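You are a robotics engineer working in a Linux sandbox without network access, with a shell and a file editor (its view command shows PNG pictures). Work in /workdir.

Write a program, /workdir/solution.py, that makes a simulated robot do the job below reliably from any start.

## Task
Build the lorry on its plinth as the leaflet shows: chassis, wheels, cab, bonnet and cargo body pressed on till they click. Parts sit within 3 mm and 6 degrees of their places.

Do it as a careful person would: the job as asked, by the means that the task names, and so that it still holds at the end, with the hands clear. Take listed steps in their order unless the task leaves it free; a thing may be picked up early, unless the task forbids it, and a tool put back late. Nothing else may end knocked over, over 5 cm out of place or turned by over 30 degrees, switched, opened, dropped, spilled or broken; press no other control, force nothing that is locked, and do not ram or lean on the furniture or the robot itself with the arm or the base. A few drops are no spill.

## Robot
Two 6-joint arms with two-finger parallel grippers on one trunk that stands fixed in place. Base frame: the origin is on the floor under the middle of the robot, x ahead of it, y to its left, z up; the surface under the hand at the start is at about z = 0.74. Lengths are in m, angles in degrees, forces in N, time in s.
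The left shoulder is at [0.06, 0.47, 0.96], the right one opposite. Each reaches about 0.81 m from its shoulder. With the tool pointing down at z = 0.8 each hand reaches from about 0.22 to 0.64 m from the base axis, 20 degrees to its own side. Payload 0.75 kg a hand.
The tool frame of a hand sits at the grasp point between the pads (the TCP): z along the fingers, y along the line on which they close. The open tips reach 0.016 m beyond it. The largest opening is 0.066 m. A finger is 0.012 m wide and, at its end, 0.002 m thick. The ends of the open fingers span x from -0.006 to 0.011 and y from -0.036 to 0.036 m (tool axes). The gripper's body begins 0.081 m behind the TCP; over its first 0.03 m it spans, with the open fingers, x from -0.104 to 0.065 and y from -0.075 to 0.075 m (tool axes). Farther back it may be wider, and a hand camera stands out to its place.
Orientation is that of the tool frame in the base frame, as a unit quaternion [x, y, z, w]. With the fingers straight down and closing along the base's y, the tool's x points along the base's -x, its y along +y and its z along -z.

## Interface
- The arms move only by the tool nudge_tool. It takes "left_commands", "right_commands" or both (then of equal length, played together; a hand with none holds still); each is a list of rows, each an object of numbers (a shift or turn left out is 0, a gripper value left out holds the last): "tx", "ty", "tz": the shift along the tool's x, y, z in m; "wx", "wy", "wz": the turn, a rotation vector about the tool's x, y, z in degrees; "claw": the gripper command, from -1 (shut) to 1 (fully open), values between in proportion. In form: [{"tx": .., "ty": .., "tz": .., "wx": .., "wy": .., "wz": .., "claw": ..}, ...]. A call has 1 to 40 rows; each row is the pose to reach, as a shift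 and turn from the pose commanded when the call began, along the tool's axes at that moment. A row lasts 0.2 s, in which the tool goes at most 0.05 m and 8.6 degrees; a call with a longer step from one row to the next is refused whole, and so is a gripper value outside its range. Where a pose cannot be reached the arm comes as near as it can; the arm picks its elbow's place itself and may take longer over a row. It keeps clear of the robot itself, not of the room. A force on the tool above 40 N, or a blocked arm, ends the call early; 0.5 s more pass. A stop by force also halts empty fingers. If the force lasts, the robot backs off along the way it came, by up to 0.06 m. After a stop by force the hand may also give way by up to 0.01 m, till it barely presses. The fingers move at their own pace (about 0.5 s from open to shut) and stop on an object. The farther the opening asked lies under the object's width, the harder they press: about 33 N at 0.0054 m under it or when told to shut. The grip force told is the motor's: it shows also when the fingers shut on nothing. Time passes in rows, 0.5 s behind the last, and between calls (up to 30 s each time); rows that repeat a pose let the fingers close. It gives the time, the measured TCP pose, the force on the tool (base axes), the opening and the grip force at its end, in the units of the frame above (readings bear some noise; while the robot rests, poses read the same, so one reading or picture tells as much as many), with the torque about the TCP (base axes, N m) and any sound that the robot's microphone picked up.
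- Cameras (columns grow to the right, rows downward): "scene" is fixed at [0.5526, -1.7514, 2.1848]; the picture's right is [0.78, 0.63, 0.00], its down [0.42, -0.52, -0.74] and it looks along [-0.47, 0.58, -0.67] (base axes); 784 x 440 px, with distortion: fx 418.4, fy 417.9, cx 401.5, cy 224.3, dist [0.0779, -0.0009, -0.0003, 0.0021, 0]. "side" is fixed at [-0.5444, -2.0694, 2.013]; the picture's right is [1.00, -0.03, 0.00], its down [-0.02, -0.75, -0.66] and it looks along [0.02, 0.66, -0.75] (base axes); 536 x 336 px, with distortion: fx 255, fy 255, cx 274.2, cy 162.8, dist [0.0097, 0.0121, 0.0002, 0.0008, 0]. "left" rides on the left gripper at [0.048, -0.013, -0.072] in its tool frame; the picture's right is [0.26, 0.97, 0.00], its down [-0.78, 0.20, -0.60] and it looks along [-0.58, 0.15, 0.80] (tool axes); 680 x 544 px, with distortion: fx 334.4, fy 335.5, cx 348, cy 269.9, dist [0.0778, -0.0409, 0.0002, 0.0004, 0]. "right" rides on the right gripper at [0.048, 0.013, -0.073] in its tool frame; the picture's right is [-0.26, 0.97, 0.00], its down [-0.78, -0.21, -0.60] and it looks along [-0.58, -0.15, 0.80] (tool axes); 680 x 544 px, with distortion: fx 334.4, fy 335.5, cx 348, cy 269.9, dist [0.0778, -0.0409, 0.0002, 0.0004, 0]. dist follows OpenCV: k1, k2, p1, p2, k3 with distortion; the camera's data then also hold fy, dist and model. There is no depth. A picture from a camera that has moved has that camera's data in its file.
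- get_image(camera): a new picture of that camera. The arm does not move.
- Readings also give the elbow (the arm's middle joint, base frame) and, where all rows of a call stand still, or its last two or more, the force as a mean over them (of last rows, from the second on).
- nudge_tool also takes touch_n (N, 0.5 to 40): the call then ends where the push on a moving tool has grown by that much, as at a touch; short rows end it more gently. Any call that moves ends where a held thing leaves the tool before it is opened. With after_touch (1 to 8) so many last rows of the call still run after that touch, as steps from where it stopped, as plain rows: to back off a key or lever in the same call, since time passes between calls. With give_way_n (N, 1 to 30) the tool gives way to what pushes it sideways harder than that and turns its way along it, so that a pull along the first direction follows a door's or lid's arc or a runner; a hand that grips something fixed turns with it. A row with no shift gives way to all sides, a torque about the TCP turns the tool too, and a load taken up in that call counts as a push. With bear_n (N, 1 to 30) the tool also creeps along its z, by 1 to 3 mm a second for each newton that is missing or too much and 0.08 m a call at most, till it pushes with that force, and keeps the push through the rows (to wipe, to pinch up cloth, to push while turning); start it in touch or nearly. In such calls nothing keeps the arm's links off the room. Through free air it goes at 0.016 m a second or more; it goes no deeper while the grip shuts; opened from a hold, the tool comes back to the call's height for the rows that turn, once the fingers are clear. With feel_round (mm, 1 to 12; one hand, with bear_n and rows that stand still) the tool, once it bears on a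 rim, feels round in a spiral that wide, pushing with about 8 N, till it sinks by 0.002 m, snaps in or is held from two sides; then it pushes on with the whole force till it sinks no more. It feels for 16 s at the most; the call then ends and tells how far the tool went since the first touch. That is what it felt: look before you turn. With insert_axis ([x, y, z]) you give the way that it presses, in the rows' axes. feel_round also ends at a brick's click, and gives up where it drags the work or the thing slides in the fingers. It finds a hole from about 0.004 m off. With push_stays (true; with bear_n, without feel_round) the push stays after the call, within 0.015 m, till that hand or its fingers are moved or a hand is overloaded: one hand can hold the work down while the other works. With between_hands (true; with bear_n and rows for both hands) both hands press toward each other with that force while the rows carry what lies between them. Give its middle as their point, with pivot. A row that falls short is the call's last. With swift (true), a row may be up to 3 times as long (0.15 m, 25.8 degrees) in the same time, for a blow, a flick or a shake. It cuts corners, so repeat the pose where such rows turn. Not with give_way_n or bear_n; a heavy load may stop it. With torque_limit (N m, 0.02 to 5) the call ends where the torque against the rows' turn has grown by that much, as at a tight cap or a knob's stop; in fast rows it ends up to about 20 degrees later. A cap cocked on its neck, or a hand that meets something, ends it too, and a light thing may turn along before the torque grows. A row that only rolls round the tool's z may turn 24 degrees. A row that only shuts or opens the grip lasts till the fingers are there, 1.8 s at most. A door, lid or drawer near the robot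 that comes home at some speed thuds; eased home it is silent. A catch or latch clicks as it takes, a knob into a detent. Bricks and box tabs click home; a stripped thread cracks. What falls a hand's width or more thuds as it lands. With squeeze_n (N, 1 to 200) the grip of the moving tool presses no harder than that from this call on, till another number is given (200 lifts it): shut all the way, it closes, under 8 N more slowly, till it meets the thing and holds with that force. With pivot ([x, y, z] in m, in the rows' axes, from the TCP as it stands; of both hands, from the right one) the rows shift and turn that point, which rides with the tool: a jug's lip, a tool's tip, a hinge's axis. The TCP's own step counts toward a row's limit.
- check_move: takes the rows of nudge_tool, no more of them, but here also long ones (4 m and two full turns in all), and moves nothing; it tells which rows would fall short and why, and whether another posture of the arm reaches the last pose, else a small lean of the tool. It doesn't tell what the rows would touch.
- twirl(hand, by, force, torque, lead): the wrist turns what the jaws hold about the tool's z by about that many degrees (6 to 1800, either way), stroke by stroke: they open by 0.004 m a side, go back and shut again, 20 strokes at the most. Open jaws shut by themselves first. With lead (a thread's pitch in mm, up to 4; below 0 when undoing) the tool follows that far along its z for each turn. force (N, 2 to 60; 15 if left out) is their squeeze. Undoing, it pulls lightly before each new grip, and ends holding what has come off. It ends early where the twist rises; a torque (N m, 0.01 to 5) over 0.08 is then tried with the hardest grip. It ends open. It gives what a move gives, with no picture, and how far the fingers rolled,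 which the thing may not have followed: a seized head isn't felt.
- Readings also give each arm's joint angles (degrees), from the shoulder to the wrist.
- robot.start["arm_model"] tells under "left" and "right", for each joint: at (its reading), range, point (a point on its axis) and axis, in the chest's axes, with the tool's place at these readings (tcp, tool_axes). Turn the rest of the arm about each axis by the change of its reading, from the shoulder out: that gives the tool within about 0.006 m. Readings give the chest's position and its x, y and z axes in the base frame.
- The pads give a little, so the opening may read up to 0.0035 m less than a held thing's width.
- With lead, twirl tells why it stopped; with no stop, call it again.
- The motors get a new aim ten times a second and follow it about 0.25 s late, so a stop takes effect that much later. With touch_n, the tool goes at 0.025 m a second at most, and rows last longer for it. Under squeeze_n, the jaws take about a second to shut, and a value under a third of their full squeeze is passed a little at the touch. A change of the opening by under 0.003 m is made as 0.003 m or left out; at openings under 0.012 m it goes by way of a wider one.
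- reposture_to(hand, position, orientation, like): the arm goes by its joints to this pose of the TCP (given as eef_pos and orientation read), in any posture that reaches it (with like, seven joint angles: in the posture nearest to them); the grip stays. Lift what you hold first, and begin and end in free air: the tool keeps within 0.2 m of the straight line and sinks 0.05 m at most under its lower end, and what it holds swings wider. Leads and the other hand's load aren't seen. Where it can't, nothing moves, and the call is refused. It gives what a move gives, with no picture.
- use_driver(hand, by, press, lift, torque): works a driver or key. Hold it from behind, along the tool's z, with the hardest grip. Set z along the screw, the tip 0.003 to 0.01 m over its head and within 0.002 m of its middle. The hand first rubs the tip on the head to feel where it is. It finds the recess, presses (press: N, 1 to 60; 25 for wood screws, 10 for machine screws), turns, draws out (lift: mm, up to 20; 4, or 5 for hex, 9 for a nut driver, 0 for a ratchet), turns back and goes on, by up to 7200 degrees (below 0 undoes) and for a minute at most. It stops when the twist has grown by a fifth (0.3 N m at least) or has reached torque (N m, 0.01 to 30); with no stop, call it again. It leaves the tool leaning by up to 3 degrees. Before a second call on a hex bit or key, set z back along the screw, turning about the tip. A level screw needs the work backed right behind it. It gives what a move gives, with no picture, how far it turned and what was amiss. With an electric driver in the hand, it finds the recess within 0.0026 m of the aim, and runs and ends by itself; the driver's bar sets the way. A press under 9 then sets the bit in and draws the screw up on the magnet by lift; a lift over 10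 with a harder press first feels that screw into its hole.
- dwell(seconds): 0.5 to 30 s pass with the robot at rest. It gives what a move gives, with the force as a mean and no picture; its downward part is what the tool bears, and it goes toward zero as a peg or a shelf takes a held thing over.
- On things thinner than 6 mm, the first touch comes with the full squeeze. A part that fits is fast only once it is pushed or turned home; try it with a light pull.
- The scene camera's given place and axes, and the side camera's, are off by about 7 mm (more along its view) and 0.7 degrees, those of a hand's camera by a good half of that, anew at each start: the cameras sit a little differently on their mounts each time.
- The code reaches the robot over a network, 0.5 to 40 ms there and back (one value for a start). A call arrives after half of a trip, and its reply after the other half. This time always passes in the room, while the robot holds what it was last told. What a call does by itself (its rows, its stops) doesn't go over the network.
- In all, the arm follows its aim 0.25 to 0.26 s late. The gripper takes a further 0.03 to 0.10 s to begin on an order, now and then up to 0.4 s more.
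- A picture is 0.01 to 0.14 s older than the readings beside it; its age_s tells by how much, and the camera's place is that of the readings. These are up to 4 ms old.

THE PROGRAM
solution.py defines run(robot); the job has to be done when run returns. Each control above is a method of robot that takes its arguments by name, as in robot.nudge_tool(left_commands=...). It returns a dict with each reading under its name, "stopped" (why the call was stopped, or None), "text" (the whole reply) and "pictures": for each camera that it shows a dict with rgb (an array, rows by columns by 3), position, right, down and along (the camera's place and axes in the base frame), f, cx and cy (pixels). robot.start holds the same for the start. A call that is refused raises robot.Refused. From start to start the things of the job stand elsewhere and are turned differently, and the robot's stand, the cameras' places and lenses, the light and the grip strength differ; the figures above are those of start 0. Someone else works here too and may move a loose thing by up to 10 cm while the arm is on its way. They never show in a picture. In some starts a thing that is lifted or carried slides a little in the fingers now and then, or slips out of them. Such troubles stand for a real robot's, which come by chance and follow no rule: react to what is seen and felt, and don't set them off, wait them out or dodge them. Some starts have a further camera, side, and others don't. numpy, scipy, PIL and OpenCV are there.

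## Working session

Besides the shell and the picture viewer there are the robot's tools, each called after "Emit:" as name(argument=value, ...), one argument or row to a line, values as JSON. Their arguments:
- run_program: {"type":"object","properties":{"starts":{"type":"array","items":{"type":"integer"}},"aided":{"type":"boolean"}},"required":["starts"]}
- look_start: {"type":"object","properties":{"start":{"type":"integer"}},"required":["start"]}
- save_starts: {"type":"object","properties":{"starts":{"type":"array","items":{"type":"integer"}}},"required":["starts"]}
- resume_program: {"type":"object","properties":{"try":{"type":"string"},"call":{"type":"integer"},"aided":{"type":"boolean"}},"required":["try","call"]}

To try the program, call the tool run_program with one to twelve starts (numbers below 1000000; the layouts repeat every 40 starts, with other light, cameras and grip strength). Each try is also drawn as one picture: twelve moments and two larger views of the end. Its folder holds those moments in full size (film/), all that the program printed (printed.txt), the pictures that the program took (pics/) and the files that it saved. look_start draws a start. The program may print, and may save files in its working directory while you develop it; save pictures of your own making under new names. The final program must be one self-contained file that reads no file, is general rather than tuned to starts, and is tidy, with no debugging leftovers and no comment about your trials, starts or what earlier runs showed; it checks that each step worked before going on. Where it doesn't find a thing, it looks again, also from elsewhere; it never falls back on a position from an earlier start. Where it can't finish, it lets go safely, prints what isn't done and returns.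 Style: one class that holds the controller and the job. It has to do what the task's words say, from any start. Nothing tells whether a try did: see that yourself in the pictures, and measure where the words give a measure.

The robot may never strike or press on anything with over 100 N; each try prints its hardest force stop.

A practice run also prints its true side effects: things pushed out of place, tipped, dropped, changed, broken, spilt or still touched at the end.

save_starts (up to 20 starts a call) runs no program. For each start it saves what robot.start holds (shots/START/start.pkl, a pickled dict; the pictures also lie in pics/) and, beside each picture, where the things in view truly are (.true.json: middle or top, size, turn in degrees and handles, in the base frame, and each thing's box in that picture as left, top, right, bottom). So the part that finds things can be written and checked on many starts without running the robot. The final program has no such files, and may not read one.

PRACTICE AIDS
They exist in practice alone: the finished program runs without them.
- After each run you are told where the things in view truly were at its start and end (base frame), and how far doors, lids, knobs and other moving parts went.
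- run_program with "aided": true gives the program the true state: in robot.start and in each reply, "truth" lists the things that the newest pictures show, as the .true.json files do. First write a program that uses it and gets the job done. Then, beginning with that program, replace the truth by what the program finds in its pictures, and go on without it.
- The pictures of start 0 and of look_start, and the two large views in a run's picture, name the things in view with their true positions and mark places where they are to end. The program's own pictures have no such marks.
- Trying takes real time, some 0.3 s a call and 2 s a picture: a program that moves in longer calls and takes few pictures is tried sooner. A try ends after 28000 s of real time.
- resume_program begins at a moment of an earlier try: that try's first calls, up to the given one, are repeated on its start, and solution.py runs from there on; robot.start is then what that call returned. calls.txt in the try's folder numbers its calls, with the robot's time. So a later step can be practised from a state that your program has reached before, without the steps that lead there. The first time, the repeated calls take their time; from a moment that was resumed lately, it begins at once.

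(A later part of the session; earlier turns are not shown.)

```bash
cd /workdir; sed -n 1,340p src/i_job.py
```

```text
    # ------------------------------------------------------------ pressing and sliding

    def touch(self, arm, T, normal, opening=0.0):
        """Brings the fingertips to just before a surface, where T would touch it."""
        self.open_freely(arm, opening)
        self.travel(arm, self.joints(arm, pose(normal * 0.006 + Z * LIFT) @ T))
        before = self.where(self.plinth)
        self.observe([arm], WIDE_FIT)
        T = self.where(self.plinth) @ inverse(before) @ T
        self.settle(arm, pose(normal * 0.005) @ T, 0.001)
        self.observe([arm])
        self.settle(arm, pose(normal * 0.001) @ T, 0.001)

    def withdraw(self, arm, normal):
        self.relax(arm)
        self.follow(arm, self.line(arm, pose(normal * 0.005) @ self.tool(arm)), 0.3, learn=False)
        self.back_off(arm)

    def best_poke(self, arms, points, normal):
        """The handiest arm and pose to press on one of some (point, cost) pairs; None if there is none."""
        options = [(cost + extra, arm, T) for arm in arms for point, extra in points
                   for cost, T in [self.fingertip_pose(arm, point, normal)] if np.isfinite(cost)]
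        return min(options, key=lambda option: option[0])[1:] if options else None

    def poke(self, arms, points, normal, forces):
        """Presses with the fingertips on one of some (point, cost) pairs; returns the arm, still pressing."""
        for arm in arms:
            if len(arms) > 1 or arm.adrift:
                self.park(arm)
        arm, T = self.best_poke(arms, points, normal) or self.fail('no way to press')
        self.touch(arm, T, normal)
        self.push(arm, -normal, TIP_CORNERS.mean(0), forces)
        return arm

    def bracing(self, index):
        """Where the chassis, or else the plinth, can be held down so that a wheel's push shifts neither."""
        wheel = np.array(STEPS[index][1]) / 1000
        spots = [(apply(self.where(self.parts[0]), (x, 0, 0.024)), x, 0) for x in (-0.118, -0.065, 0.028, 0.08, 0.104)]
        spots += [(apply(self.plinth.T, (x, -0.058 * np.sign(wheel[1]), 0.0117)), x, 2.5)
                  for x in (-0.14, -0.055, -0.025, 0.005, 0.04, 0.135)]
        return [(point, cost + 12 * abs(x - wheel[0])) for point, x, cost in spots]

    def loose(self):
        return [part for part in self.parts if part.found and part.parent is None]

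    def riders(self, slab):
        """A slab with all that stands on it."""
        return [slab] + [part for part in self.parts if self.rides(part, slab)] + [
            part for part in self.loose()
            if (np.abs(apply(inverse(slab.T), self.middle(part))[:2]) < slab.form.high[:2]).all()]

    def blockers(self, slab, goal):
        """The loose parts that a slab would run into on its way to a pose; None if anything else is in that way."""
        form, riders = slab.form, self.riders(slab)
        rim = form.points[(form.solid == 0) & (form.points[:, 2] < 0.001) & (form.lottery < 0.2)] + Z * 0.005
        way = np.array([slab.T @ step(gap(slab.T, goal) * share) for share in np.linspace(0, 1, 6)])

        def blocks(items):
            gaps = clearance(items, way, rim, 0.0, 0.013)
            return gaps.min() < gaps[0] - 0.003

        if blocks([self.platform] + self.items(riders + self.loose())):
            return None
        return [part for part in self.loose() if part not in riders and blocks([(part.form, part.T)])]

    def clear_way(self, slab, goal):
        """Sets aside the loose parts that lie in a slab's way."""
        for body in self.blockers(slab, goal) or ():
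            if not body.sure:
                self.locate(body)
            starts = self.both_ratings(body, body.T, Z * LIFT, PICK_PLAY)
            grasp = self.best_grasp(body, starts, starts)
            if np.isfinite(grasp.cost):
                self.take(body, grasp, Z * LIFT)
                self.set_aside(grasp.arm)
            else:
                self.dislodge(body)
                self.locate(body)

    def slide(self, slab, goal, hands, onset=((0.5, 0), (1, 0.5))):
        """Slides a slab to a pose with hands that hold or touch it: (arm, tool pose in its axes, steady force) each.

        The onset gives the shares of that force and of the drag with which the hands begin."""
        start, motion, riders = slab.T, gap(slab.T, goal), self.riders(slab)
        shares = np.linspace(0, 1, int(np.linalg.norm(motion[:3]) / 0.005) + 4)
        way = start @ np.array([step(motion * share) for share in shares])
        drag = unit(goal[:3, 3] - start[:3, 3]) * DRAGS[slab is self.plinth] / len(hands)
        slab.sure, slab.slid = False, True
        try:
            for poses, (press, pull) in zip((way[:1], way[:1], way[1:], way[-1:]), (*onset, (1, 1), (0.5, 0.3))):
                self.drive([(arm, self.track(arm, self.joints(arm, poses @ hold), 9, force * press + drag * pull)[0])
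                            for arm, hold, force in hands])
        finally:
            moved = np.mean([gap(start, self.tool(arm) @ inverse(hold)) for arm, hold, _ in hands], 0)
            for body in riders:
                if body.parent is None:
                    body.T = start @ step(moved * [1, 1, 0, 0, 0, 1]) @ inverse(start) @ body.T
            self.note('slid', gap(goal, slab.T))  # dev

    def shove(self, mat, goal):
        """Slides a mat to a pose, held by its edges between the fingertips of both hands."""
        self.clear_way(mat, goal)
        self.make_way(None)
        riders, half, best = self.riders(mat), mat.form.highs[0], (np.inf, None)
        normals = [mat.T[:3, 1] * arm.side for arm in self.arms]
        for x in (0, 0.03, -0.03, -0.06, 0.06, -0.1, -0.14):
            if x * x / half[1] < best[0] - 2.5:
                costs, tools = zip(*[self.fingertip_pose(
                    arm, apply(mat.T, (x, half[1] * arm.side, half[2] * 0.58)), normal, riders, goal @ inverse(mat.T))
                    for arm, normal in zip(self.arms, normals)])
                best = min(best, (sum(costs) + x * x / half[1], tools), key=lambda option: option[0])
        holds = [inverse(mat.T) @ T for T in best[1] or self.fail('no way to take hold of the ' + mat.kind)]
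        for arm, hold, normal in zip(self.arms, holds, normals):
            self.touch(arm, mat.T @ hold, normal)
        self.slide(mat, goal, [(arm, hold, -normal * SQUEEZE) for arm, hold, normal in zip(self.arms, holds, normals)])
        for arm, normal in zip(self.arms, normals):
            self.withdraw(arm, normal)
        self.make_way(None)
        self.find_slab(mat, riders)

    def tow(self, goal):
        """Drags the plinth to a pose by the middle of its chassis, bearing down a little lest that spring off."""
        plinth, chassis, ends = self.plinth, self.parts[0], []
        self.clear_way(plinth, goal)
        for plinth.T in (goal, plinth.T):
            ends.append(self.both_ratings(chassis, self.where(chassis), Z * LIFT, PICK_PLAY))
        grasp = self.best_grasp(chassis, *ends)
        arm = grasp.arm if np.isfinite(grasp.cost) else self.fail('no way to tow the plinth')
        self.note(f'tow {arm.name} {grasp.cost:.1f}', gap(plinth.T, goal))  # dev
        self.make_way(arm)
        self.shake(plinth, *SLIDE / 5)
        self.clasp(chassis, grasp)
        try:
            self.slide(plinth, goal, [(arm, inverse(plinth.T) @ self.tool(arm), -Z * BEARING)])
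            self.relax(arm, -Z * BEARING / 2)
        finally:
            self.release(arm, chassis)
        self.find_slab(plinth)
        self.note('found', gap(goal, plinth.T))  # dev
        self.press_again()

    def push_back(self):
        """Pushes the plinth toward where it came from, with the open fingertips against the lorry's bumper."""
        plinth, motion = self.plinth, gap(self.plinth.T, self.plinth.home)
        veer = np.clip(motion[5], -motion[0], motion[0])
        aside = np.clip(motion[1], *motion[0] * (veer / 2 + np.array([-SIDEWAYS, SIDEWAYS])))
        goal, normal = plinth.T @ step(np.array([motion[0], aside, 0, 0, 0, veer])), -plinth.T[:3, 0]
        self.clear_way(plinth, goal)
        tools = np.array([self.where(self.parts[0]) @ pose(BUMPER, turn(Y, -lean) @ turn(X, 180)) @ pose(-FINGER_EDGE)
                          for lean in (4, 9, 14)])
        ends, before = (tools, goal @ inverse(plinth.T) @ tools), pose(normal * 0.006) @ tools
        costs = np.array([np.maximum(*[self.awkwardness(arm, end, Z * LIFT) for end in ends])
                          - 300 * self.room(arm, self.joints(arm, before), PUSHING_WIDTH, self.obstacles())
                          for arm in self.arms])
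        if np.isinf(costs).all():
            self.fail('no way to push the plinth')
        a, k = np.unravel_index(costs.argmin(), costs.shape)
        arm, hold = self.arms[a], inverse(plinth.T) @ tools[k]
        self.note(f'push back {arm.name} {np.round(costs, 1).tolist()}', gap(plinth.T, goal))  # dev
        self.make_way(arm)
        self.touch(arm, plinth.T @ hold, normal, PUSHING_WIDTH)
        self.slide(plinth, goal, [(arm, hold, -Z * BEARING)], ((0, 0.6), (0.4, 0.9)))
        self.withdraw(arm, normal)
        self.find_slab(plinth)
        self.note('found', gap(goal, plinth.T))  # dev

    def find_slab(self, slab, riders=()):
        """Finds the plinth or a mat again after it has moved, and takes the loose things on it along."""
        arm, start, loose = self.free_arm(slab.T[:3, 3]), slab.T, [body for body in riders[1:] if body.parent is None]
        for body in loose:
            body.hidden = True
        slab.sure = False
        for along, turned in SPOT_VIEWS:
            if not self.face(arm, slab.T[:3, 3], sights_along(np.array(along) * [1, arm.side, 1], 0.36), turned):
                continue
            if slab.sure:
                self.observe([arm], WIDE_FIT)
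                break
            self.doubt(slab, (15, 15, 0.1), (0.02, 0.02, 5))
            views = self.observe([arm], WIDEST_FIT)
            if slab.score < GOOD_FIT:
                slab.T = self.match_slab(views[0], slab, PAINTS[slab.form.paints[0]], start[:3, 3], 0.12)
                self.doubt(slab, (15, 15, 0.1), (0.02, 0.02, 5))
                self.observe([arm], WIDEST_FIT, [slab])
            slab.sure = slab.score > GOOD_FIT - 0.05
        for body in loose:
            body.T, body.hidden = slab.T @ inverse(start) @ body.T, False
            self.doubt(body, (2, 2, 1), (1, 1, 3))
        self.park(arm)

    # ------------------------------------------------------------ handling parts

    def carrier(self, index):
        return self.parts[CARRIERS[index]] if index else self.plinth

    def place(self, index):
        """Where a part belongs, reckoned from the body that carries it."""
        nominal = [pose(np.array(place) / 1000, turn(X, angle)) for _, place, angle, _ in STEPS] + [np.eye(4)]
        return self.where(self.carrier(index)) @ inverse(nominal[CARRIERS[index]]) @ nominal[index]

    def misfit(self, index):
        """How far a part is from its place: sideways, in height and in degrees."""
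        body = self.parts[index]
        place, middle = self.place(index), pose(centre(body.form))
        errors = np.array([gap(place @ twin @ middle, self.where(body) @ middle) for twin in body.form.grasps.twins])
        errors[:, 5] *= body.kind not in ROUND
        error = errors[np.linalg.norm(errors[:, 3:], axis=1).argmin()]
        return np.linalg.norm(error[:2]), error[2], np.degrees(np.linalg.norm(error[3:]))

    def widest(self, arm, body, T, width, play):
        """The widest opening, up to some play, with which the fingers clear all but a part on their way to T."""
        q, others = self.joints(arm, T @ pose(np.outer([0, 0.012, 0.025, HOVER], -Z))), self.limbs(self.other(arm))
        shares = np.array([1, 0.7, 0.5, 0.35, 0.2])
        openings = [opening_for(width, play * share) for share in shares]
        gaps = np.array([self.room(arm, q, opening, self.obstacles([body] if share < 0.6 else []) + others).min()
                         for share, opening in zip(shares, openings)])
        return openings[np.argmax(gaps > np.minimum(0.001 + 0.001 * shares, gaps.max() - 0.0002))]

    def make_way(self, worker):
        """Parks the arms, but for the one that is about to work."""
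        for arm in self.arms:
            if arm is not worker or arm.adrift:
                self.park(arm)

    def clasp(self, body, grasp):
        """Closes a hand on a part that lies somewhere, is fitted or is held out by the other hand."""
        arm, body.T, giver = grasp.arm, body.T @ grasp.start, self.other(grasp.arm)
        sink = Z * 0.001 * (np.ptp(np.vstack(body.form.corners) @ body.T[2, :3]) < 0.008 and not giver.held)

        def target(back):
            return pose(-sink) @ self.where(body) @ grasp.tool @ pose(-Z * back)

        self.open_freely(arm, self.widest(arm, body, pose(sink) @ target(0), grasp.width, 0.012))
        self.travel(arm, self.joints(arm, target(HOVER)))
        if giver.held:
            self.fade(arm, 60)
            self.observe([giver, arm], WIDEST_FIT)
        elif not body.fitted:
            self.doubt(body, (3, 3, 1), (2, 2, 4))
        for back, schedule, least in ((0.02, WIDE_FIT, 0.27), (0, FINE_FIT, 0.24), (0, FINE_FIT, 0.12)):
            expected, body.score = self.middle(body), 0.35
            self.observe([arm] + [giver] * bool(giver.held), schedule)
            if body.score < least or np.linalg.norm(self.middle(body) - expected) > 0.012:
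                body.found = body.sure = bool(giver.held) or body.fitted
                self.plinth.sure &= not body.fitted
                self.fail('the ' + body.kind + ' is not where it was')
            if not self.settle(arm, target(back), 0.0015):
                body.sure = False
                self.fail('the fingers cannot get at the ' + body.kind)
        self.open_to(arm, 0)
        if abs(arm.width - grasp.width + 0.0012) > min(0.004, 0.55 * grasp.width):
            body.sure = False
            self.open_to(arm, opening_for(grasp.width, 0.004))
            self.fail('the fingers missed the ' + body.kind)
        arm.grip = grasp.width

    def seize(self, body, grasp):
        self.clasp(body, grasp)
        self.attach(body, grasp.arm)
        body.T = inverse(grasp.tool @ inverse(step(gap(inverse(body.T), grasp.tool) * [1, 0, 1, 0, 1, 0])))

    def take(self, body, grasp, lift):
        """Picks a part up, and makes grasps like this one dearer in case it has to be picked up again."""
        self.make_way(grasp.arm)
        alike = np.linalg.norm(body.form.grasps.tools - grasp.tool, axis=(1, 2)) < 0.45
        body.shunned, body.clicked, body.refused = body.shunned + 0.7 * alike, False, False
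        lay = body.parent is None
        self.seize(body, grasp)
        body.home = self.where(body) if lay else body.home
        self.follow(grasp.arm, self.line(grasp.arm, pose(lift) @ self.tool(grasp.arm)), 0.4)

    def release(self, arm, body):
        self.open_to(arm, self.widest(arm, body, self.tool(arm), arm.grip, 0.006))
        self.follow(arm, self.line(arm, self.tool(arm) @ pose(-Z * HOVER)), 0.4)

    def hand_over(self, body, grasp):
        """Passes a part to the other hand, which takes it by the given grasp."""
        giver = self.other(grasp.arm)
        cost, T = self.meeting(body, giver, inverse(body.T), grasp.start @ grasp.tool)
        self.travel(giver, self.joints(giver, T) if np.isfinite(cost) else self.fail('the hands cannot meet'))
        self.inspect([giver])
        second = (grasp.start @ grasp.tool)[None]
        if np.isinf(self.crowding(inverse(body.T), giver.grip - 0.002, second, np.array([grasp.width - 0.002]))):
            self.fail('the ' + body.kind + ' sits badly in the fingers')
        self.seize(body, grasp)
        self.doubt(body, (1, 0.2, 1), 2)
        self.release(giver, body)
        self.inspect([grasp.arm, giver])
        self.park(giver)

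    def holding(self, arm):
        return arm.width > max(arm.grip - 0.006, 0.3 * arm.grip)

    def inspect(self, eyes, share=1.0):
        """Looks how the part sits in the first of some hands after it may have slipped, and where the plinth is."""
        arm, body = eyes[0], eyes[0].held
        if not self.holding(arm):
            raise RuntimeError('the ' + body.kind + ' has slipped out')
        self.shake(body, *SLIP * share / 4)
        self.shake(self.plinth, *SLIDE * share / 10)
        self.fade(arm, 10 * share)
        self.observe(eyes, WIDE_FIT, [body, self.plinth])

    def check_grip(self, arm, poses):
        """Makes sure that the hand can take these poses."""
        q = self.joints(arm, np.array(poses))
        if joint_room(q).min() < -3 or self.room(arm, q, arm.width, self.obstacles([arm.held])).min() < -0.0025:
            raise RuntimeError('the ' + arm.held.kind + ' sits badly in the fingers')

    def let_go(self, eyes, parent):
        body = eyes[0].held
        self.attach(body, parent)
        self.release(eyes[0], body)
        self.doubt(body, 1.5, 2)
        self.observe(eyes, FINE_FIT, [body])

    def set_down(self, arm, stop):
        body = arm.held

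        def target(level):
            return pose(Z * level) @ stop @ inverse(body.T)

        self.travel(arm, self.joints(arm, target(0.015)))
        self.inspect([arm])
        self.check_grip(arm, [target(0)])
        self.settle(arm, target(0.004), 0.0015)
        self.creep(arm, target(0), apply(body.T, centre(body.form)), -Z, 0)
        self.let_go([arm], None)
        body.sure = body.score > 0.4

    def set_aside(self, arm):
        """Puts the held part on the table, as nearly on one of its sides as the present grasp allows."""
        body, form = arm.held, arm.held.form
        turns = self.pokes @ body.T[:3, :3]
        ups = np.array([R[2] @ twin[:3, :3] for R, _ in form.rests for twin in form.grasps.twins])
        heights = -(turns[:, 2] @ (np.vstack(form.corners) - centre(form)).T).min(1)
        stops = [pose(spot + np.outer(heights, Z), turns) @ pose(-centre(form)) for spot in self.free_spots(body)]
        stops = np.concatenate([body.home[None]] + stops)
        costs = self.awkwardness(arm, stops @ inverse(body.T), Z * LIFT) + 30 * (np.arange(len(stops)) == 0)
```

```bash
cd /workdir; sed -n 340,670p src/i_job.py; cat /tmp/h_settle.py
```

```text
        costs = self.awkwardness(arm, stops @ inverse(body.T), Z * LIFT) + 30 * (np.arange(len(stops)) == 0)
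        costs -= 60 * (stops[:, 2, :3] @ ups.T).max(1) + stops[:, 2, 2]
        order = np.argsort(costs)[:min(np.isfinite(costs).sum(), 400)]
        stops = stops[order] if len(order) else self.fail('no place to put the ' + body.kind)
        tools, opening = stops @ inverse(body.T), opening_for(arm.grip, 0.002)
        gaps = [self.room(arm, self.joints(arm, tools @ pose(-Z * back)), opening, self.obstacles([body]))
                for back in (0, 0.02, HOVER)]
        self.set_down(arm, stops[np.minimum(np.min(gaps, 0), 0.001).argmax()])
        body.sure = False

    # ------------------------------------------------------------ the job

    def aim(self, index, arm, twin, level):
        """The tool's pose with the held part so far above its place, and in the middle of any passage there."""
        _, pegs, *shift = np.array(PASSAGES.get(index, (0,) * 4)) / 1000
        offset = np.r_[np.multiply(shift, level > pegs + 0.0041), level]
        return self.place(index) @ pose(offset) @ twin @ inverse(arm.held.T)

    def height(self, index):
        return apply(inverse(self.place(index)), self.where(self.parts[index])[:3, 3])[2]

    def hover(self, index, arm, twin):
        """Brings the held part over its place, wherever the plinth now is; returns the arms that watch it."""
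        for _ in range(2):
            tool = self.aim(index, arm, twin, STEPS[index][3] / 1000 + 0.015)
            hovers = self.joints(arm, pose(np.outer([0, 0.01, 0.025, 0.045, 0.06], Z)) @ tool)
            gaps = self.room(arm, hovers, arm.width, self.obstacles([arm.held]), 0.006, arm.held)
            self.travel(arm, hovers[np.argmax(gaps - (joint_room(hovers) < -2))])
            self.inspect([arm])
            eyes = self.watch(arm, self.carrier(index), self.aim(index, arm, twin, 0))
            self.inspect(eyes, 0.5)
            if self.plinth.score > 0.35:
                return eyes
            self.find_slab(self.plinth)
        self.fail('the plinth is not where it was')

    def line_up(self, index, eyes, twin, level):
        """Brings the held part to just above a level over its place."""
        arm = eyes[0]
        self.check_grip(arm, [self.aim(index, arm, twin, level * share) for share in (0, 0.5, 1)])
        free = self.settle(arm, self.aim(index, arm, twin, level + 0.004), 0.001)
        self.observe(eyes, FINE_FIT, [arm.held] if arm.held.score > 0.3 else [])
        self.note('before', gap(self.place(index) @ twin, self.where(arm.held)))  # dev
        if not free or arm.held.score < 0.17:
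            self.fail('the ' + arm.held.kind + ' has caught on something')
        self.settle(arm, self.aim(index, arm, twin, level + 0.004), 0.0015)

    def lower(self, index, eyes, twin):
        """Takes the held part down any passage and then onto its pegs or into its slot, or till it clicks."""
        arm, body, snaps = eyes[0], self.parts[index], self.snaps
        depth, slack = STEPS[index][3] / 1000, 0.002 * (index in CLICKS)
        end, pegs, *shift = np.array(PASSAGES.get(index, (0, STEPS[index][3]))) / 1000
        stages = [(depth, end, (0.004,) * 3), (pegs, slack, (0.0025, 0.0035, max(pegs - slack - 0.003, 0.0035)))]
        for top, level, tolerances in stages[not end:]:
            for go, tolerance in enumerate(tolerances):
                if go or top == depth or any(shift):
                    self.line_up(index, eyes, twin, top)
                up = self.place(index)[:3, 2]
                self.creep(arm, self.aim(index, arm, twin, level), body.T[:3, 3], -up, top - level)
                self.inspect(eyes, 0.5)
                self.note('crept', gap(self.place(index) @ twin, self.where(body)))  # dev
                body.clicked = index in CLICKS and self.snaps > snaps
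                if body.clicked:
                    return
                if self.height(index) < level + tolerance:
                    break
                back = pose(up * (top + 0.006 - self.height(index)))
                self.follow(arm, self.line(arm, back @ self.tool(arm)), 0.2, learn=False)
                self.inspect(eyes)
            else:
                self.fail('the ' + body.kind + ' does not go down')
        if slack and self.misfit(index)[2] > 4:
            self.follow(arm, self.line(arm, self.aim(index, arm, twin, self.height(index))), 0.2, learn=False)

    def press_home(self, index, eyes=()):
        """Presses a part on till it clicks: in the grip of the first of some hands, or else with a fingertip."""
        body, up = self.parts[index], self.place(index)[:3, 2]
        arms, helper = self.arms, None
        if body.kind == 'wheel':
            arms = eyes[:1] or [self.left if up[1] > 0 else self.right]
            eyes, helper = eyes[:1], self.other(arms[0])
            if not eyes:
                self.park(arms[0])
            self.poke([helper], self.bracing(index), Z, BRACE_FORCES)
        snaps = self.snaps
        if eyes:
            self.push(eyes[0], -up, body.T[:3, 3], CLICK_FORCES[:-2])
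            self.relax(eyes[0], -up * 4)
            self.inspect(eyes)
            self.let_go(eyes, self.carrier(index))
        else:
            points = apply(self.where(body), np.array(CLICKS[index]) / 1000)
            points = points[clearance(self.items(), pose(points), np.zeros((1, 3)), 0.0, 0.01) < 0.003]
            body.presses += 1
            costs = np.roll(2 * np.arange(len(points)), body.presses - 1)
            arm = self.poke(arms, list(zip(points, costs)), up, CLICK_FORCES)
            self.withdraw(arm, up)
            self.shake(body, 1, 1)
            self.shake(self.plinth, *SLIDE / 5)
            self.observe([arm], WIDE_FIT, [self.plinth])
        body.clicked |= self.snaps > snaps
        if helper:
            self.withdraw(helper, Z)
            self.park(helper)

    def press_again(self):
        """Presses clicked parts on again while one was heard to spring off, those nearest the fingers then first."""
        def distance(index):
            body = self.parts[index]
            return cKDTree(apply(self.where(body), body.form.points)).query(self.sprung)[0].min()

        def all_home():
            return self.snaps - self.pops >= len(clicked)

        clicked = [index for index in CLICKS if self.parts[index].clicked]
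        suspects = [] if all_home() else sorted(clicked, key=distance)
        suspects = [index for index in suspects if self.parts[index].kind != 'wheel' or distance(index) < 0.035]
        for index in suspects * 2:
            if not all_home():  # dev
                self.note(f'again {index}')  # dev
            self.persist(lambda: self.press_home(index), all_home, 1)
        self.undone += [] if all_home() else ['pressing home a part that sprang off']
        self.pops = self.snaps - len(clicked)

    def insert(self, index, grasp):
        arm, body = grasp.arm, self.parts[index]
        eyes = self.hover(index, arm, grasp.end)
        self.lower(index, eyes, grasp.end)
        central = np.linalg.norm(apply(inverse(body.T), PINCH_POINT)[:2]) < 0.012
        if central and index in CLICKS and not body.clicked and (
                body.kind != 'wheel' or self.best_poke([self.other(arm)], self.bracing(index), Z)):
            self.press_home(index, eyes)
        else:
            self.let_go(eyes, self.carrier(index))

    def seated(self, index, slack=0.0):
        aside, height, angle = self.misfit(index)
        return self.parts[index].score > 0.25 and aside < 0.0022 and abs(height) < 0.002 + slack and angle < 4.5

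    def confirm(self, index):
        """Checks a part that was let go at its place, from more sides if it looks wrong, and gets its click."""
        body, slack = self.parts[index], 0.004 * (index in CLICKS)
        for attempt in range(3):
            self.press_again()
            if not body.clicked and not self.seated(index, slack):
                if self.plinth.score < GOOD_FIT:
                    self.find_slab(self.plinth)
                self.doubt(body, 3, 5)
                self.look_round(self.middle(body), 0.2)
            if attempt == 2 or not slack or body.clicked or not self.seated(index, slack):
                break
            self.press_home(index)
        self.note(f'result {np.round(np.array(self.misfit(index)) * [1e3, 1e3, 1], 1)} score {body.score:.2f} click {body.clicked}')  # dev
        if not body.clicked and not self.seated(index, -slack / 4):
            body.found = body.sure = body.score > 0.35
            body.refused = body.found
            self.fail('the ' + body.kind + ' is not seated')
        body.T, body.fitted = inverse(self.where(body.parent)) @ self.place(index), True
        self.doubt(body, 0.4, (0.6, 0.6, 1))

    def station(self, index):
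        """Where to tow the plinth before a step, so that it is in reach but well on the table; None if it may stay."""
        def stretch(T):
            return np.linalg.norm(apply(T, X * 0.085)[:2] - [0.06, 0.47])

        here, home, (limit, overhang) = self.plinth.T, self.plinth.home, TOWS.get(index, (0, 0))
        if index not in TOWS or stretch(here) < limit and here[0, 3] > NEAREST_STATION - 0.01:
            return None
        x = max(self.table[1][0, 3] - overhang, NEAREST_STATION)
        stations = [pose((x, home[1, 3] + aside, TABLE), turn(Z, yaw))
                    for aside in np.arange(-3, 9) * 0.005 for yaw in (-4, 0, 4)
                    if np.hypot(max(x - home[0, 3], 0), abs(aside) - SIDEWAYS * max(home[0, 3] - x, 0)) < 0.028]
        stations.sort(key=lambda T: max(stretch(T), limit - 0.015) + abs(T[1, 3] - home[1, 3]) / 10 + abs(T[1, 0]) / 20)
        ways = [(len(parts), k) for k, T in enumerate(stations) if (parts := self.blockers(self.plinth, T)) is not None]
        station = stations[min(ways)[1]] if ways else here
        return station if np.linalg.norm(apply(station, X * 0.085) - apply(here, X * 0.085)) > 0.008 else None

    def draw_mat(self, parts):
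        """Draws the right mat nearer if one of these parts lies on it out of reach; tells whether it did."""
        mat = self.mats[1]

        def reach(body, shift):
            grasps = body.form.grasps
            tools = pose(shift) @ body.T @ grasps.twins @ grasps.tools[:, None]
            return min((self.awkwardness(arm, tools, Z * LIFT).min(1) + grasps.costs).min() for arm in self.arms)

        parts = [body for body in self.riders(mat)[1:] if body in parts]
        for shift in np.outer([0, 0.04, 0.06, 0.08], -X):
            parts = [body for body in parts if reach(body, shift) > AWKWARD - 1]
            if not parts:
                break
        goal = pose(shift) @ mat.T
        if shift.any() and goal[0, 3] > mat.home[0, 3] - 0.1 and self.blockers(mat, goal) is not None:
            self.shove(mat, goal)
            return True
        return False

    def dislodge(self, body):
        """Pushes a part that no hand can grasp to where it lies more freely."""
        T, middle, options = self.where(body), self.middle(body), []
        points, others = apply(T, body.form.points[body.form.lottery < 0.25]), self.obstacles([body])
        middle[2] = min(middle[2], points[:, 2].min() + 0.008)
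        for way in about(Z, np.arange(0, 360, 30)) @ X:
            point = middle + way * (cast([(body.form, T)], middle - way * 0.2, way[None]).t[0] - 0.2)
            gaps = clearance(others, pose(np.outer(np.arange(7), way) / 100 + Z * 0.004), points, 0.0, 0.002)
            for count in (3, 6):
                shift = pose(way * count / 100)
                goal = apply(shift, middle)
                clear = gaps[:count + 1].min() > gaps[0] - 0.002 and goal[0] > self.table[1][0, 3] - 0.17
                if clear and np.isfinite(point).all():
                    ratings = self.both_ratings(body, shift @ T, Z * LIFT, PICK_PLAY)
                    remoteness = 10 + 20 * np.hypot(goal[0] - 0.35, abs(goal[1]) - 0.3)
                    options.append((min(remoteness, *[rating.costs.min() for rating in ratings]), point, way, shift))
        for _, point, way, shift in sorted(options, key=lambda option: option[0]):
            for arm in self.arms[::1 if point[1] > 0 else -1]:
                cost, tool = self.fingertip_pose(arm, point, -way, [body], shift)
                if np.isfinite(cost):
                    self.make_way(arm)
                    self.touch(arm, tool, -way)
                    body.T, body.found, body.sure = shift @ body.T, False, False
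                    self.follow(arm, self.line(arm, shift @ self.tool(arm)), 0.2, learn=False)
                    return self.withdraw(arm, -way)
        self.fail('no way to grasp the ' + body.kind)

    def fit(self, index):
        """One go at a step: it ends with the part fitted, or lying better for the next go."""
        body = self.parts[index]
        if not self.plinth.sure:
            self.find_slab(self.plinth)
        for mat in self.mats:
            if mat.seen > 200 and mat.score < 0.2:
                self.find_slab(mat, self.riders(mat))
        for part in self.loose():
            if part.score < 0.12:
                part.found = part.sure = False
                self.locate(part)
        if not body.sure:
            self.locate(body)
        if self.seated(index, 0.004 * (index in CLICKS)) and not body.refused:
            self.attach(body, self.carrier(index))
            return self.confirm(index)
        goal = self.place(index)
        out = goal[:3, 2] * (STEPS[index][3] / 1000 + 0.015)
        aside, height, _ = self.misfit(index)
        lift = out if aside < 0.008 and abs(height) < np.linalg.norm(out) else Z * LIFT
        starts = self.both_ratings(body, self.where(body), lift, PICK_PLAY)
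        ends = self.both_ratings(body, goal, out, DROP_PLAY)
        grasp = self.plan(body, starts, ends)
        self.note(f'plan {grasp.arm.name} {grasp.cost:.1f} regrasp {grasp.stop is not None} hands {bool(grasp.onward) + bool(grasp.onward and grasp.onward.onward)}', gap(np.eye(4), grasp.tool))  # dev
        if not np.isfinite(grasp.cost):
            body.sure = False
            if all(np.isinf(rating.costs).all() for rating in ends):
                self.fail('the place of the ' + body.kind + ' is out of reach')
            return self.draw_mat([body]) or self.dislodge(body)
        self.take(body, grasp, lift)
        while grasp.onward:
            grasp = grasp.onward
            self.hand_over(body, grasp)
        if grasp.stop is not None:
            return self.set_down(grasp.arm, grasp.stop @ grasp.end)
        self.insert(index, grasp)
        self.confirm(index)

    def recover(self):
        """After a setback: frees the hands, puts down what they hold and takes them out of the way."""
        for arm in self.arms:
            if arm.held and not self.holding(arm):
                arm.held.found = arm.held.sure = False
                self.attach(arm.held, None)
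            if np.abs(arm.q - PARK).max() > 4:
                with suppress(RuntimeError):
                    self.relax(arm)
                    self.back_off(arm)
        for arm in sorted(self.arms, key=lambda arm: bool(arm.held)):
            self.park(arm)
            if arm.held:
                self.set_aside(arm)
                self.park(arm)

    def attempt(self, action):
        """Tells whether an action went without a setback."""
        try:
            action()
        except (RuntimeError, ValueError, self.robot.Refused) as setback:
            self.setback(setback)  # dev
            print('Setback:', setback)
            return False
        return True

    def persist(self, action, done, goes):
        """Repeats an action, recovering from its setbacks, until it is done or the goes are used up."""
        for _ in range(goes):
            if done() or not (self.attempt(action) or any(self.attempt(self.recover) for _ in range(3))):
                break
        return done()

    @staticmethod
    def at_home(slab, within=0.03):
        return np.linalg.norm(gap(slab.home, slab.T)[:3]) < within

    def assemble(self):
        """Goes through the leaflet's steps for as long as they work."""
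        self.persist(lambda: self.draw_mat(self.parts), lambda: self.mats[1].slid, 2)
        for index, body in enumerate(self.parts):
            if self.skips(index):  # dev
                continue  # dev
            self.tag = f'{index} {body.kind}'  # dev
            self.persist(lambda: self.tow(self.station(index)), lambda: self.station(index) is None, 2)
            if not self.persist(lambda: self.fit(index), lambda: body.fitted, 8):
                break
        self.tag = 'end'  # dev

    def build(self):
        """The whole job; prints what is left undone."""
        if not self.persist(self.survey, lambda: self.plinth and self.plinth.home is not None, 2):
            return print('Not done: the plinth and the parts were not found.')
        self.assemble()
        self.undone += [f'step {index + 1} ({body.kind})' for index, body in enumerate(self.parts) if not body.fitted]
        mat = self.mats[1]
        for slab, action in ((self.plinth, self.push_back), (mat, lambda: self.shove(mat, mat.home))):
            if slab.slid:
                self.persist(action, lambda: self.at_home(slab) or gap(slab.T, slab.home)[0] < 0.012, 3)
                self.undone += [] if self.at_home(slab, 0.048) else ['putting back the ' + slab.kind]
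        self.press_again()
        self.persist(self.recover, lambda: False, 1)
        print('Not done: ' + ', '.join(self.undone) if self.undone else 'The lorry is built.')
out=open('settle.pkl','wb')
def settle(arm,T,within,old=b.settle):
    rec=dict(tag=b.tag,n=b.robot.n,arm=arm.name,caller=sys._getframe(1).f_code.co_name,T=T,start=b.tool(arm),goal=b.joints(arm,T),q=[arm.q],lag=[arm.lag.copy()],cmd=[joints_for(arm.side,arm.command)],F=[arm.force],held=arm.held and arm.held.kind)
    f=b.follow
    def follow(*a,**k):
        f(*a,**k); rec['q'].append(arm.q); rec['lag'].append(arm.lag.copy()); rec['cmd'].append(joints_for(arm.side,arm.command)); rec['F'].append(arm.force)
    b.follow=follow
    try: free=old(arm,T,within)
    finally: del b.follow
    rec.update(end=b.tool(arm),free=free); pickle.dump(rec,out); out.flush()
    return free
b.settle=settle
```

```bash
cd /workdir; cat dev/py; sed -n 1,181p src/d_arm.py
```

```text
#!/bin/sh
cd /workdir/dev; OMP_NUM_THREADS=1 PYTHONPATH=/workdir/dev:$PYTHONPATH python3 "$@"


# ---------------------------------------------------------------- the arm (side 1 is the left one; degrees)

TABLE = 0.74
UPPER_ARM, FOREARM, HAND, CRANK = 0.30594, 0.3, 0.1997, 11.31
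JOINT_LOW, JOINT_HIGH = np.array([-100, -95, 22, -140, 9, -170]), np.array([120, 68, 165, 140, 122, 170])
JOINT_ZERO = np.array([0, 0.09, -0.11, 0, 0.04, -0.06])
FULL_OPENING = 0.066
PINCH_POINT = np.array([0.0036, 0, 0.012])
TIP_CORNERS = np.array([[x, y, 0.0157] for x in (-0.0014, 0.0086) for y in (-0.002, 0.002)])
# How far each joint gives under load, in degrees per N m.
COMPLIANCE = np.array([0.39, 0.145, 0.18, 0.8, 0.32, 4.5])
# The share of its aim's lead that a joint makes up in one call while it sticks.
CREEPING = np.array([0.045, 0.025, 0.08, 0.06, 0.06, 0.06])


def about(axis, degrees):
    """Turns about a unit axis by any array of angles."""
    K, angles = np.cross(np.eye(3), axis), np.radians(degrees)[..., None, None]
    return np.eye(3) + np.sin(angles) * K + (1 - np.cos(angles)) * (K @ K)


def forward(side, q):
    """The tool pose for one or many sets of joint angles, with each joint's axis and a point on it."""
    q = np.asarray(q, float)
    waist = about(Z, -side * q[..., 0])
    fore = waist @ about(Y, q[..., 1] + q[..., 2])
    rolled = fore @ about(Z, -side * q[..., 3])
    tool = np.tile(np.eye(4), q.shape[:-1] + (1, 1))
    tool[..., :3, :3] = rolled @ about(Y, q[..., 4]) @ about(Z, -side * q[..., 5])
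    shoulder = np.zeros(q.shape[:-1] + (3,)) + [0.06, 0.47 * side, 0.96]
    elbow = shoulder + (waist @ about(Y, q[..., 1] + CRANK))[..., 2] * UPPER_ARM
    wrist = elbow + fore[..., 2] * FOREARM
    tool[..., :3, 3] = wrist + tool[..., :3, 2] * HAND
    axes = [-side * waist[..., 2], waist[..., 1], waist[..., 1],
            -side * fore[..., 2], rolled[..., 1], -side * tool[..., :3, 2]]
    points = [shoulder, shoulder, elbow, wrist, wrist, wrist]
    return Record(tool=tool, axes=np.stack(axes, -2), points=np.stack(points, -2))


def joints_for(side, T):
    """Joint angles for one or many tool poses; out of reach, the elbow comes out straight."""
    wrist = T[..., :3, 3] - T[..., :3, 2] * HAND - [0.06, 0.47 * side, 0.96]
    cosine = ((wrist ** 2).sum(-1) - UPPER_ARM ** 2 - FOREARM ** 2) / (2 * UPPER_ARM * FOREARM)
    bend = np.arccos(np.clip(cosine, -1, 1))
    waist = np.degrees(np.arctan2(wrist[..., 1], wrist[..., 0]))
    lift = np.degrees(np.arctan2(np.hypot(wrist[..., 0], wrist[..., 1]), wrist[..., 2])
                      - np.arctan2(FOREARM * np.sin(bend), UPPER_ARM + FOREARM * np.cos(bend)))
    M = np.swapaxes(about(Z, waist) @ about(Y, lift + np.degrees(bend)), -1, -2) @ T[..., :3, :3]
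    roll, pitch, spin = np.degrees([np.arctan2(M[..., 1, 2], M[..., 0, 2]), np.arccos(np.clip(M[..., 2, 2], -1, 1)),
                                    np.arctan2(M[..., 2, 1], -M[..., 2, 0])])
    return np.stack([-side * waist, lift - CRANK, np.degrees(bend) + CRANK, -side * roll, pitch, -side * spin], -1)


def point_rates(side, q, point):
    """How far a point in the tool's axes moves, and how far the tool turns, for a degree of each joint."""
    chain = forward(side, q)
    return np.radians(np.c_[np.cross(chain.axes, apply(chain.tool, point) - chain.points), chain.axes].T)


def fused(side, T, angles):
    """The joint angles that best fit a rounded tool pose and rounded joint readings."""
    q = joints_for(side, T)
    rates = point_rates(side, q, np.zeros(3)) * np.repeat([1000, 50], 3)[:, None]
    return q + np.linalg.solve(rates.T @ rates + np.eye(6), np.clip(angles - q, -0.3, 0.3))


def joint_room(q):
    return np.minimum(q - JOINT_LOW, JOINT_HIGH - q).min(-1)


def gravity_load(side, q):
    """The weight of the arm as a torque on each joint, per unit of the tool's reach."""
    chain = forward(side, q)
    masses = np.stack([chain.points[..., 2, :], chain.points[..., 3, :], chain.tool[..., :3, 3]], -2)
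    carried = np.array([[0, 0, 0], [1.5, 1.2, 0.6], [0, 1.2, 0.6], [0, 0, 3], [0, 0, 3], [0, 0, 0]])
    levers = carried @ masses - carried.sum(1)[:, None] * chain.points
    return (np.cross(levers, -Z) * chain.axes).sum(-1)


def give(side, q, force, point):
    """How far the joints give when a point in the tool's axes pushes with a force."""
    chain = forward(side, q)
    levers = (chain.tool @ np.r_[point, 1])[..., None, :3] - chain.points
    return (np.cross(levers, force) * chain.axes).sum(-1) * COMPLIANCE


def downward_turns():
    """Tool orientations of all spins that lean by up to 50 degrees from straight down."""
    leans = [turn(Z, heading) @ turn(Y, 180 - lean)
             for lean in range(0, 51, 10) for heading in range(0, 360, 20 if lean else 360)]
    return (np.array(leans)[:, None] @ about(Z, np.arange(0, 360, 22.5))).reshape(-1, 3, 3)


def offering_poses():
    """Tool poses in the air between the arms, in which one hand may hold a part out to the other."""
    turns = [Rotation.align_vectors([way], [Z])[0].as_matrix() for way in DIRECTIONS[DIRECTIONS[:, 2] < 0.2]]
    turns = (np.array(turns)[:, None] @ about(Z, np.arange(0, 360, 22.5))).reshape(-1, 3, 3)
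    places = [(x, y, z) for x in (0.3, 0.36, 0.42) for y in (-0.12, -0.06, 0, 0.08, 0.18) for z in (0.86, 0.92, 0.98)]
    return pose(np.array(places)[:, None], turns).reshape(-1, 4, 4)


def shortlist(tools, costs, count):
    """The indices of the cheapest few tool poses that differ clearly from each other."""
    kept, left = [], np.argsort(costs)[:np.isfinite(costs).sum()]
    while len(left) and len(kept) < count:
        kept.append(left[0])
        left = left[np.linalg.norm((tools[left] - tools[left[0]]) * [1, 1, 1, 50], axis=(1, 2)) > 0.5]
    return np.array(kept, int)


def opening_for(width, play):
    return float(np.clip(width + 2 * play, 0.013, FULL_OPENING))


def camera_mount(side):
    """A hand camera's pose in its tool's axes."""
    axes = np.array([[0.257 * side, 0.9665, 0], [-0.775, 0.206 * side, -0.597], [-0.577, 0.153 * side, 0.802]])
    u, _, v = np.linalg.svd(axes.T)
    return pose((0.0477, -0.0125 * side, -0.0725), u @ v)


def finger_solids():
    """One finger, with y counted outward from its tip's inner face."""
    cuts = [((-1.4, 8.6), (-0.1, 1.9), 15.7), ((-19.1, 17.9), (5, 23.3), -32), ((-26, 24.5), (6.5, 26), -41),
            ((-27, 27.5), (7, 26.5), -48), ((-24, 23), (7.5, 26.5), -55), ((-24, 23), (7.5, 26.5), -78)]
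    rings = [box(x, y, (z, z), 'finger')[0] for x, y, z in cuts]
    return [(a, b, 'finger') for a, b in zip(rings, rings[1:])]


def hand_solids():
    """Rail, motor, housing, camera and wrist."""
    return [box((-27, 25), span(78), (-101, -77), 'finger'), box((-40, 20), span(22), (-135, -101), 'finger'),
            box((-112, -40), span(23), (-138, -95), 'finger'), box((36, 68), span(26), (-93, -77), 'finger'),
            box((50, 68), span(26), (-77, -62), 'finger'), box(span(38), span(38), (-215, -135), 'finger')]


def skin(solids, spacing):
    """Points all over the faces of four-sided solids, in metres."""
    points = []
    for a, b, _ in solids:
        sizes = [max(np.linalg.norm(r[j] - r[0]) for r in (a, b)) for j in (1, 3)] + [np.linalg.norm(b[0] - a[0])]
        grid = np.stack(np.meshgrid(*[np.linspace(0, 1, int(size / spacing) + 2) for size in sizes]), -1).reshape(-1, 3)
        u, v, w = grid[(grid % 1 == 0).any(1)].T[..., None]
        low, high = (r[0] + u * (r[1] - r[0]) + v * (r[3] - r[0]) for r in (a, b))
        points.append(low + w * (high - low))
    points = np.vstack(points) / 1000
    return points[cKDTree(points).indices]


def clearance(items, poses, points, radii, limit):
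    """For balls that take each of many poses, the least gap to the (shape, pose) items, up to limit."""
    least, count = np.full(len(poses), limit), -(-len(points) // 40)
    picks = np.resize(np.arange(len(points)), (count, min(40, len(points))))
    points, radii = points[picks], np.broadcast_to(radii, len(points))[picks]
    middles = (points.min(1) + points.max(1)) / 2
    reaches = (np.linalg.norm(points - middles[:, None], axis=2) + radii).max(1)[:, None] + limit
    for form, T in items:
        relative = inverse(T) @ poses
        local = middles @ np.swapaxes(relative[:, :3, :3], 1, 2) + relative[:, None, :3, 3]
        near = ((local + reaches > form.low) & (local - reaches < form.high)).all(2)
        k, group = np.nonzero(near & (least[:, None] > -0.01))
        if not len(k):
            continue
        local = (points[group] @ np.swapaxes(relative[k, :3, :3], 1, 2) + relative[k, None, :3, 3]).reshape(-1, 3)
        k, radius = np.repeat(k, picks.shape[1]), radii[group].ravel()
        near = ((local > form.low - limit - radii.max()) & (local < form.high + limit + radii.max())).all(1)
        k, radius, local = k[near], radius[near], local[near]
        for planes, low, high in zip(form.planes, form.lows, form.highs) if len(k) else ():
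            near = ((local > low - limit - radius.max()) & (local < high + limit + radius.max())).all(1)
            np.minimum.at(least, k[near], (local[near] @ planes[:, :3].T - planes[:, 3]).max(1) - radius[near])
    return least


def sights_along(along, distance):
    """Ways to look at a point, each a direction, a distance and a cost, that come near the one that is wanted."""
    along = unit(along)
    leaning = [turn(axis, lean) @ along for axis in (X, Y, X + Y, X - Y) for lean in (-30, -15, 15, 30)]
    return [(direction, distance * scale, (1 - direction @ along) * 2500 + abs(scale - 1) * 300)
            for direction in leaning + [along] for scale in (1, 0.8, 1.25, 1.6)]
```

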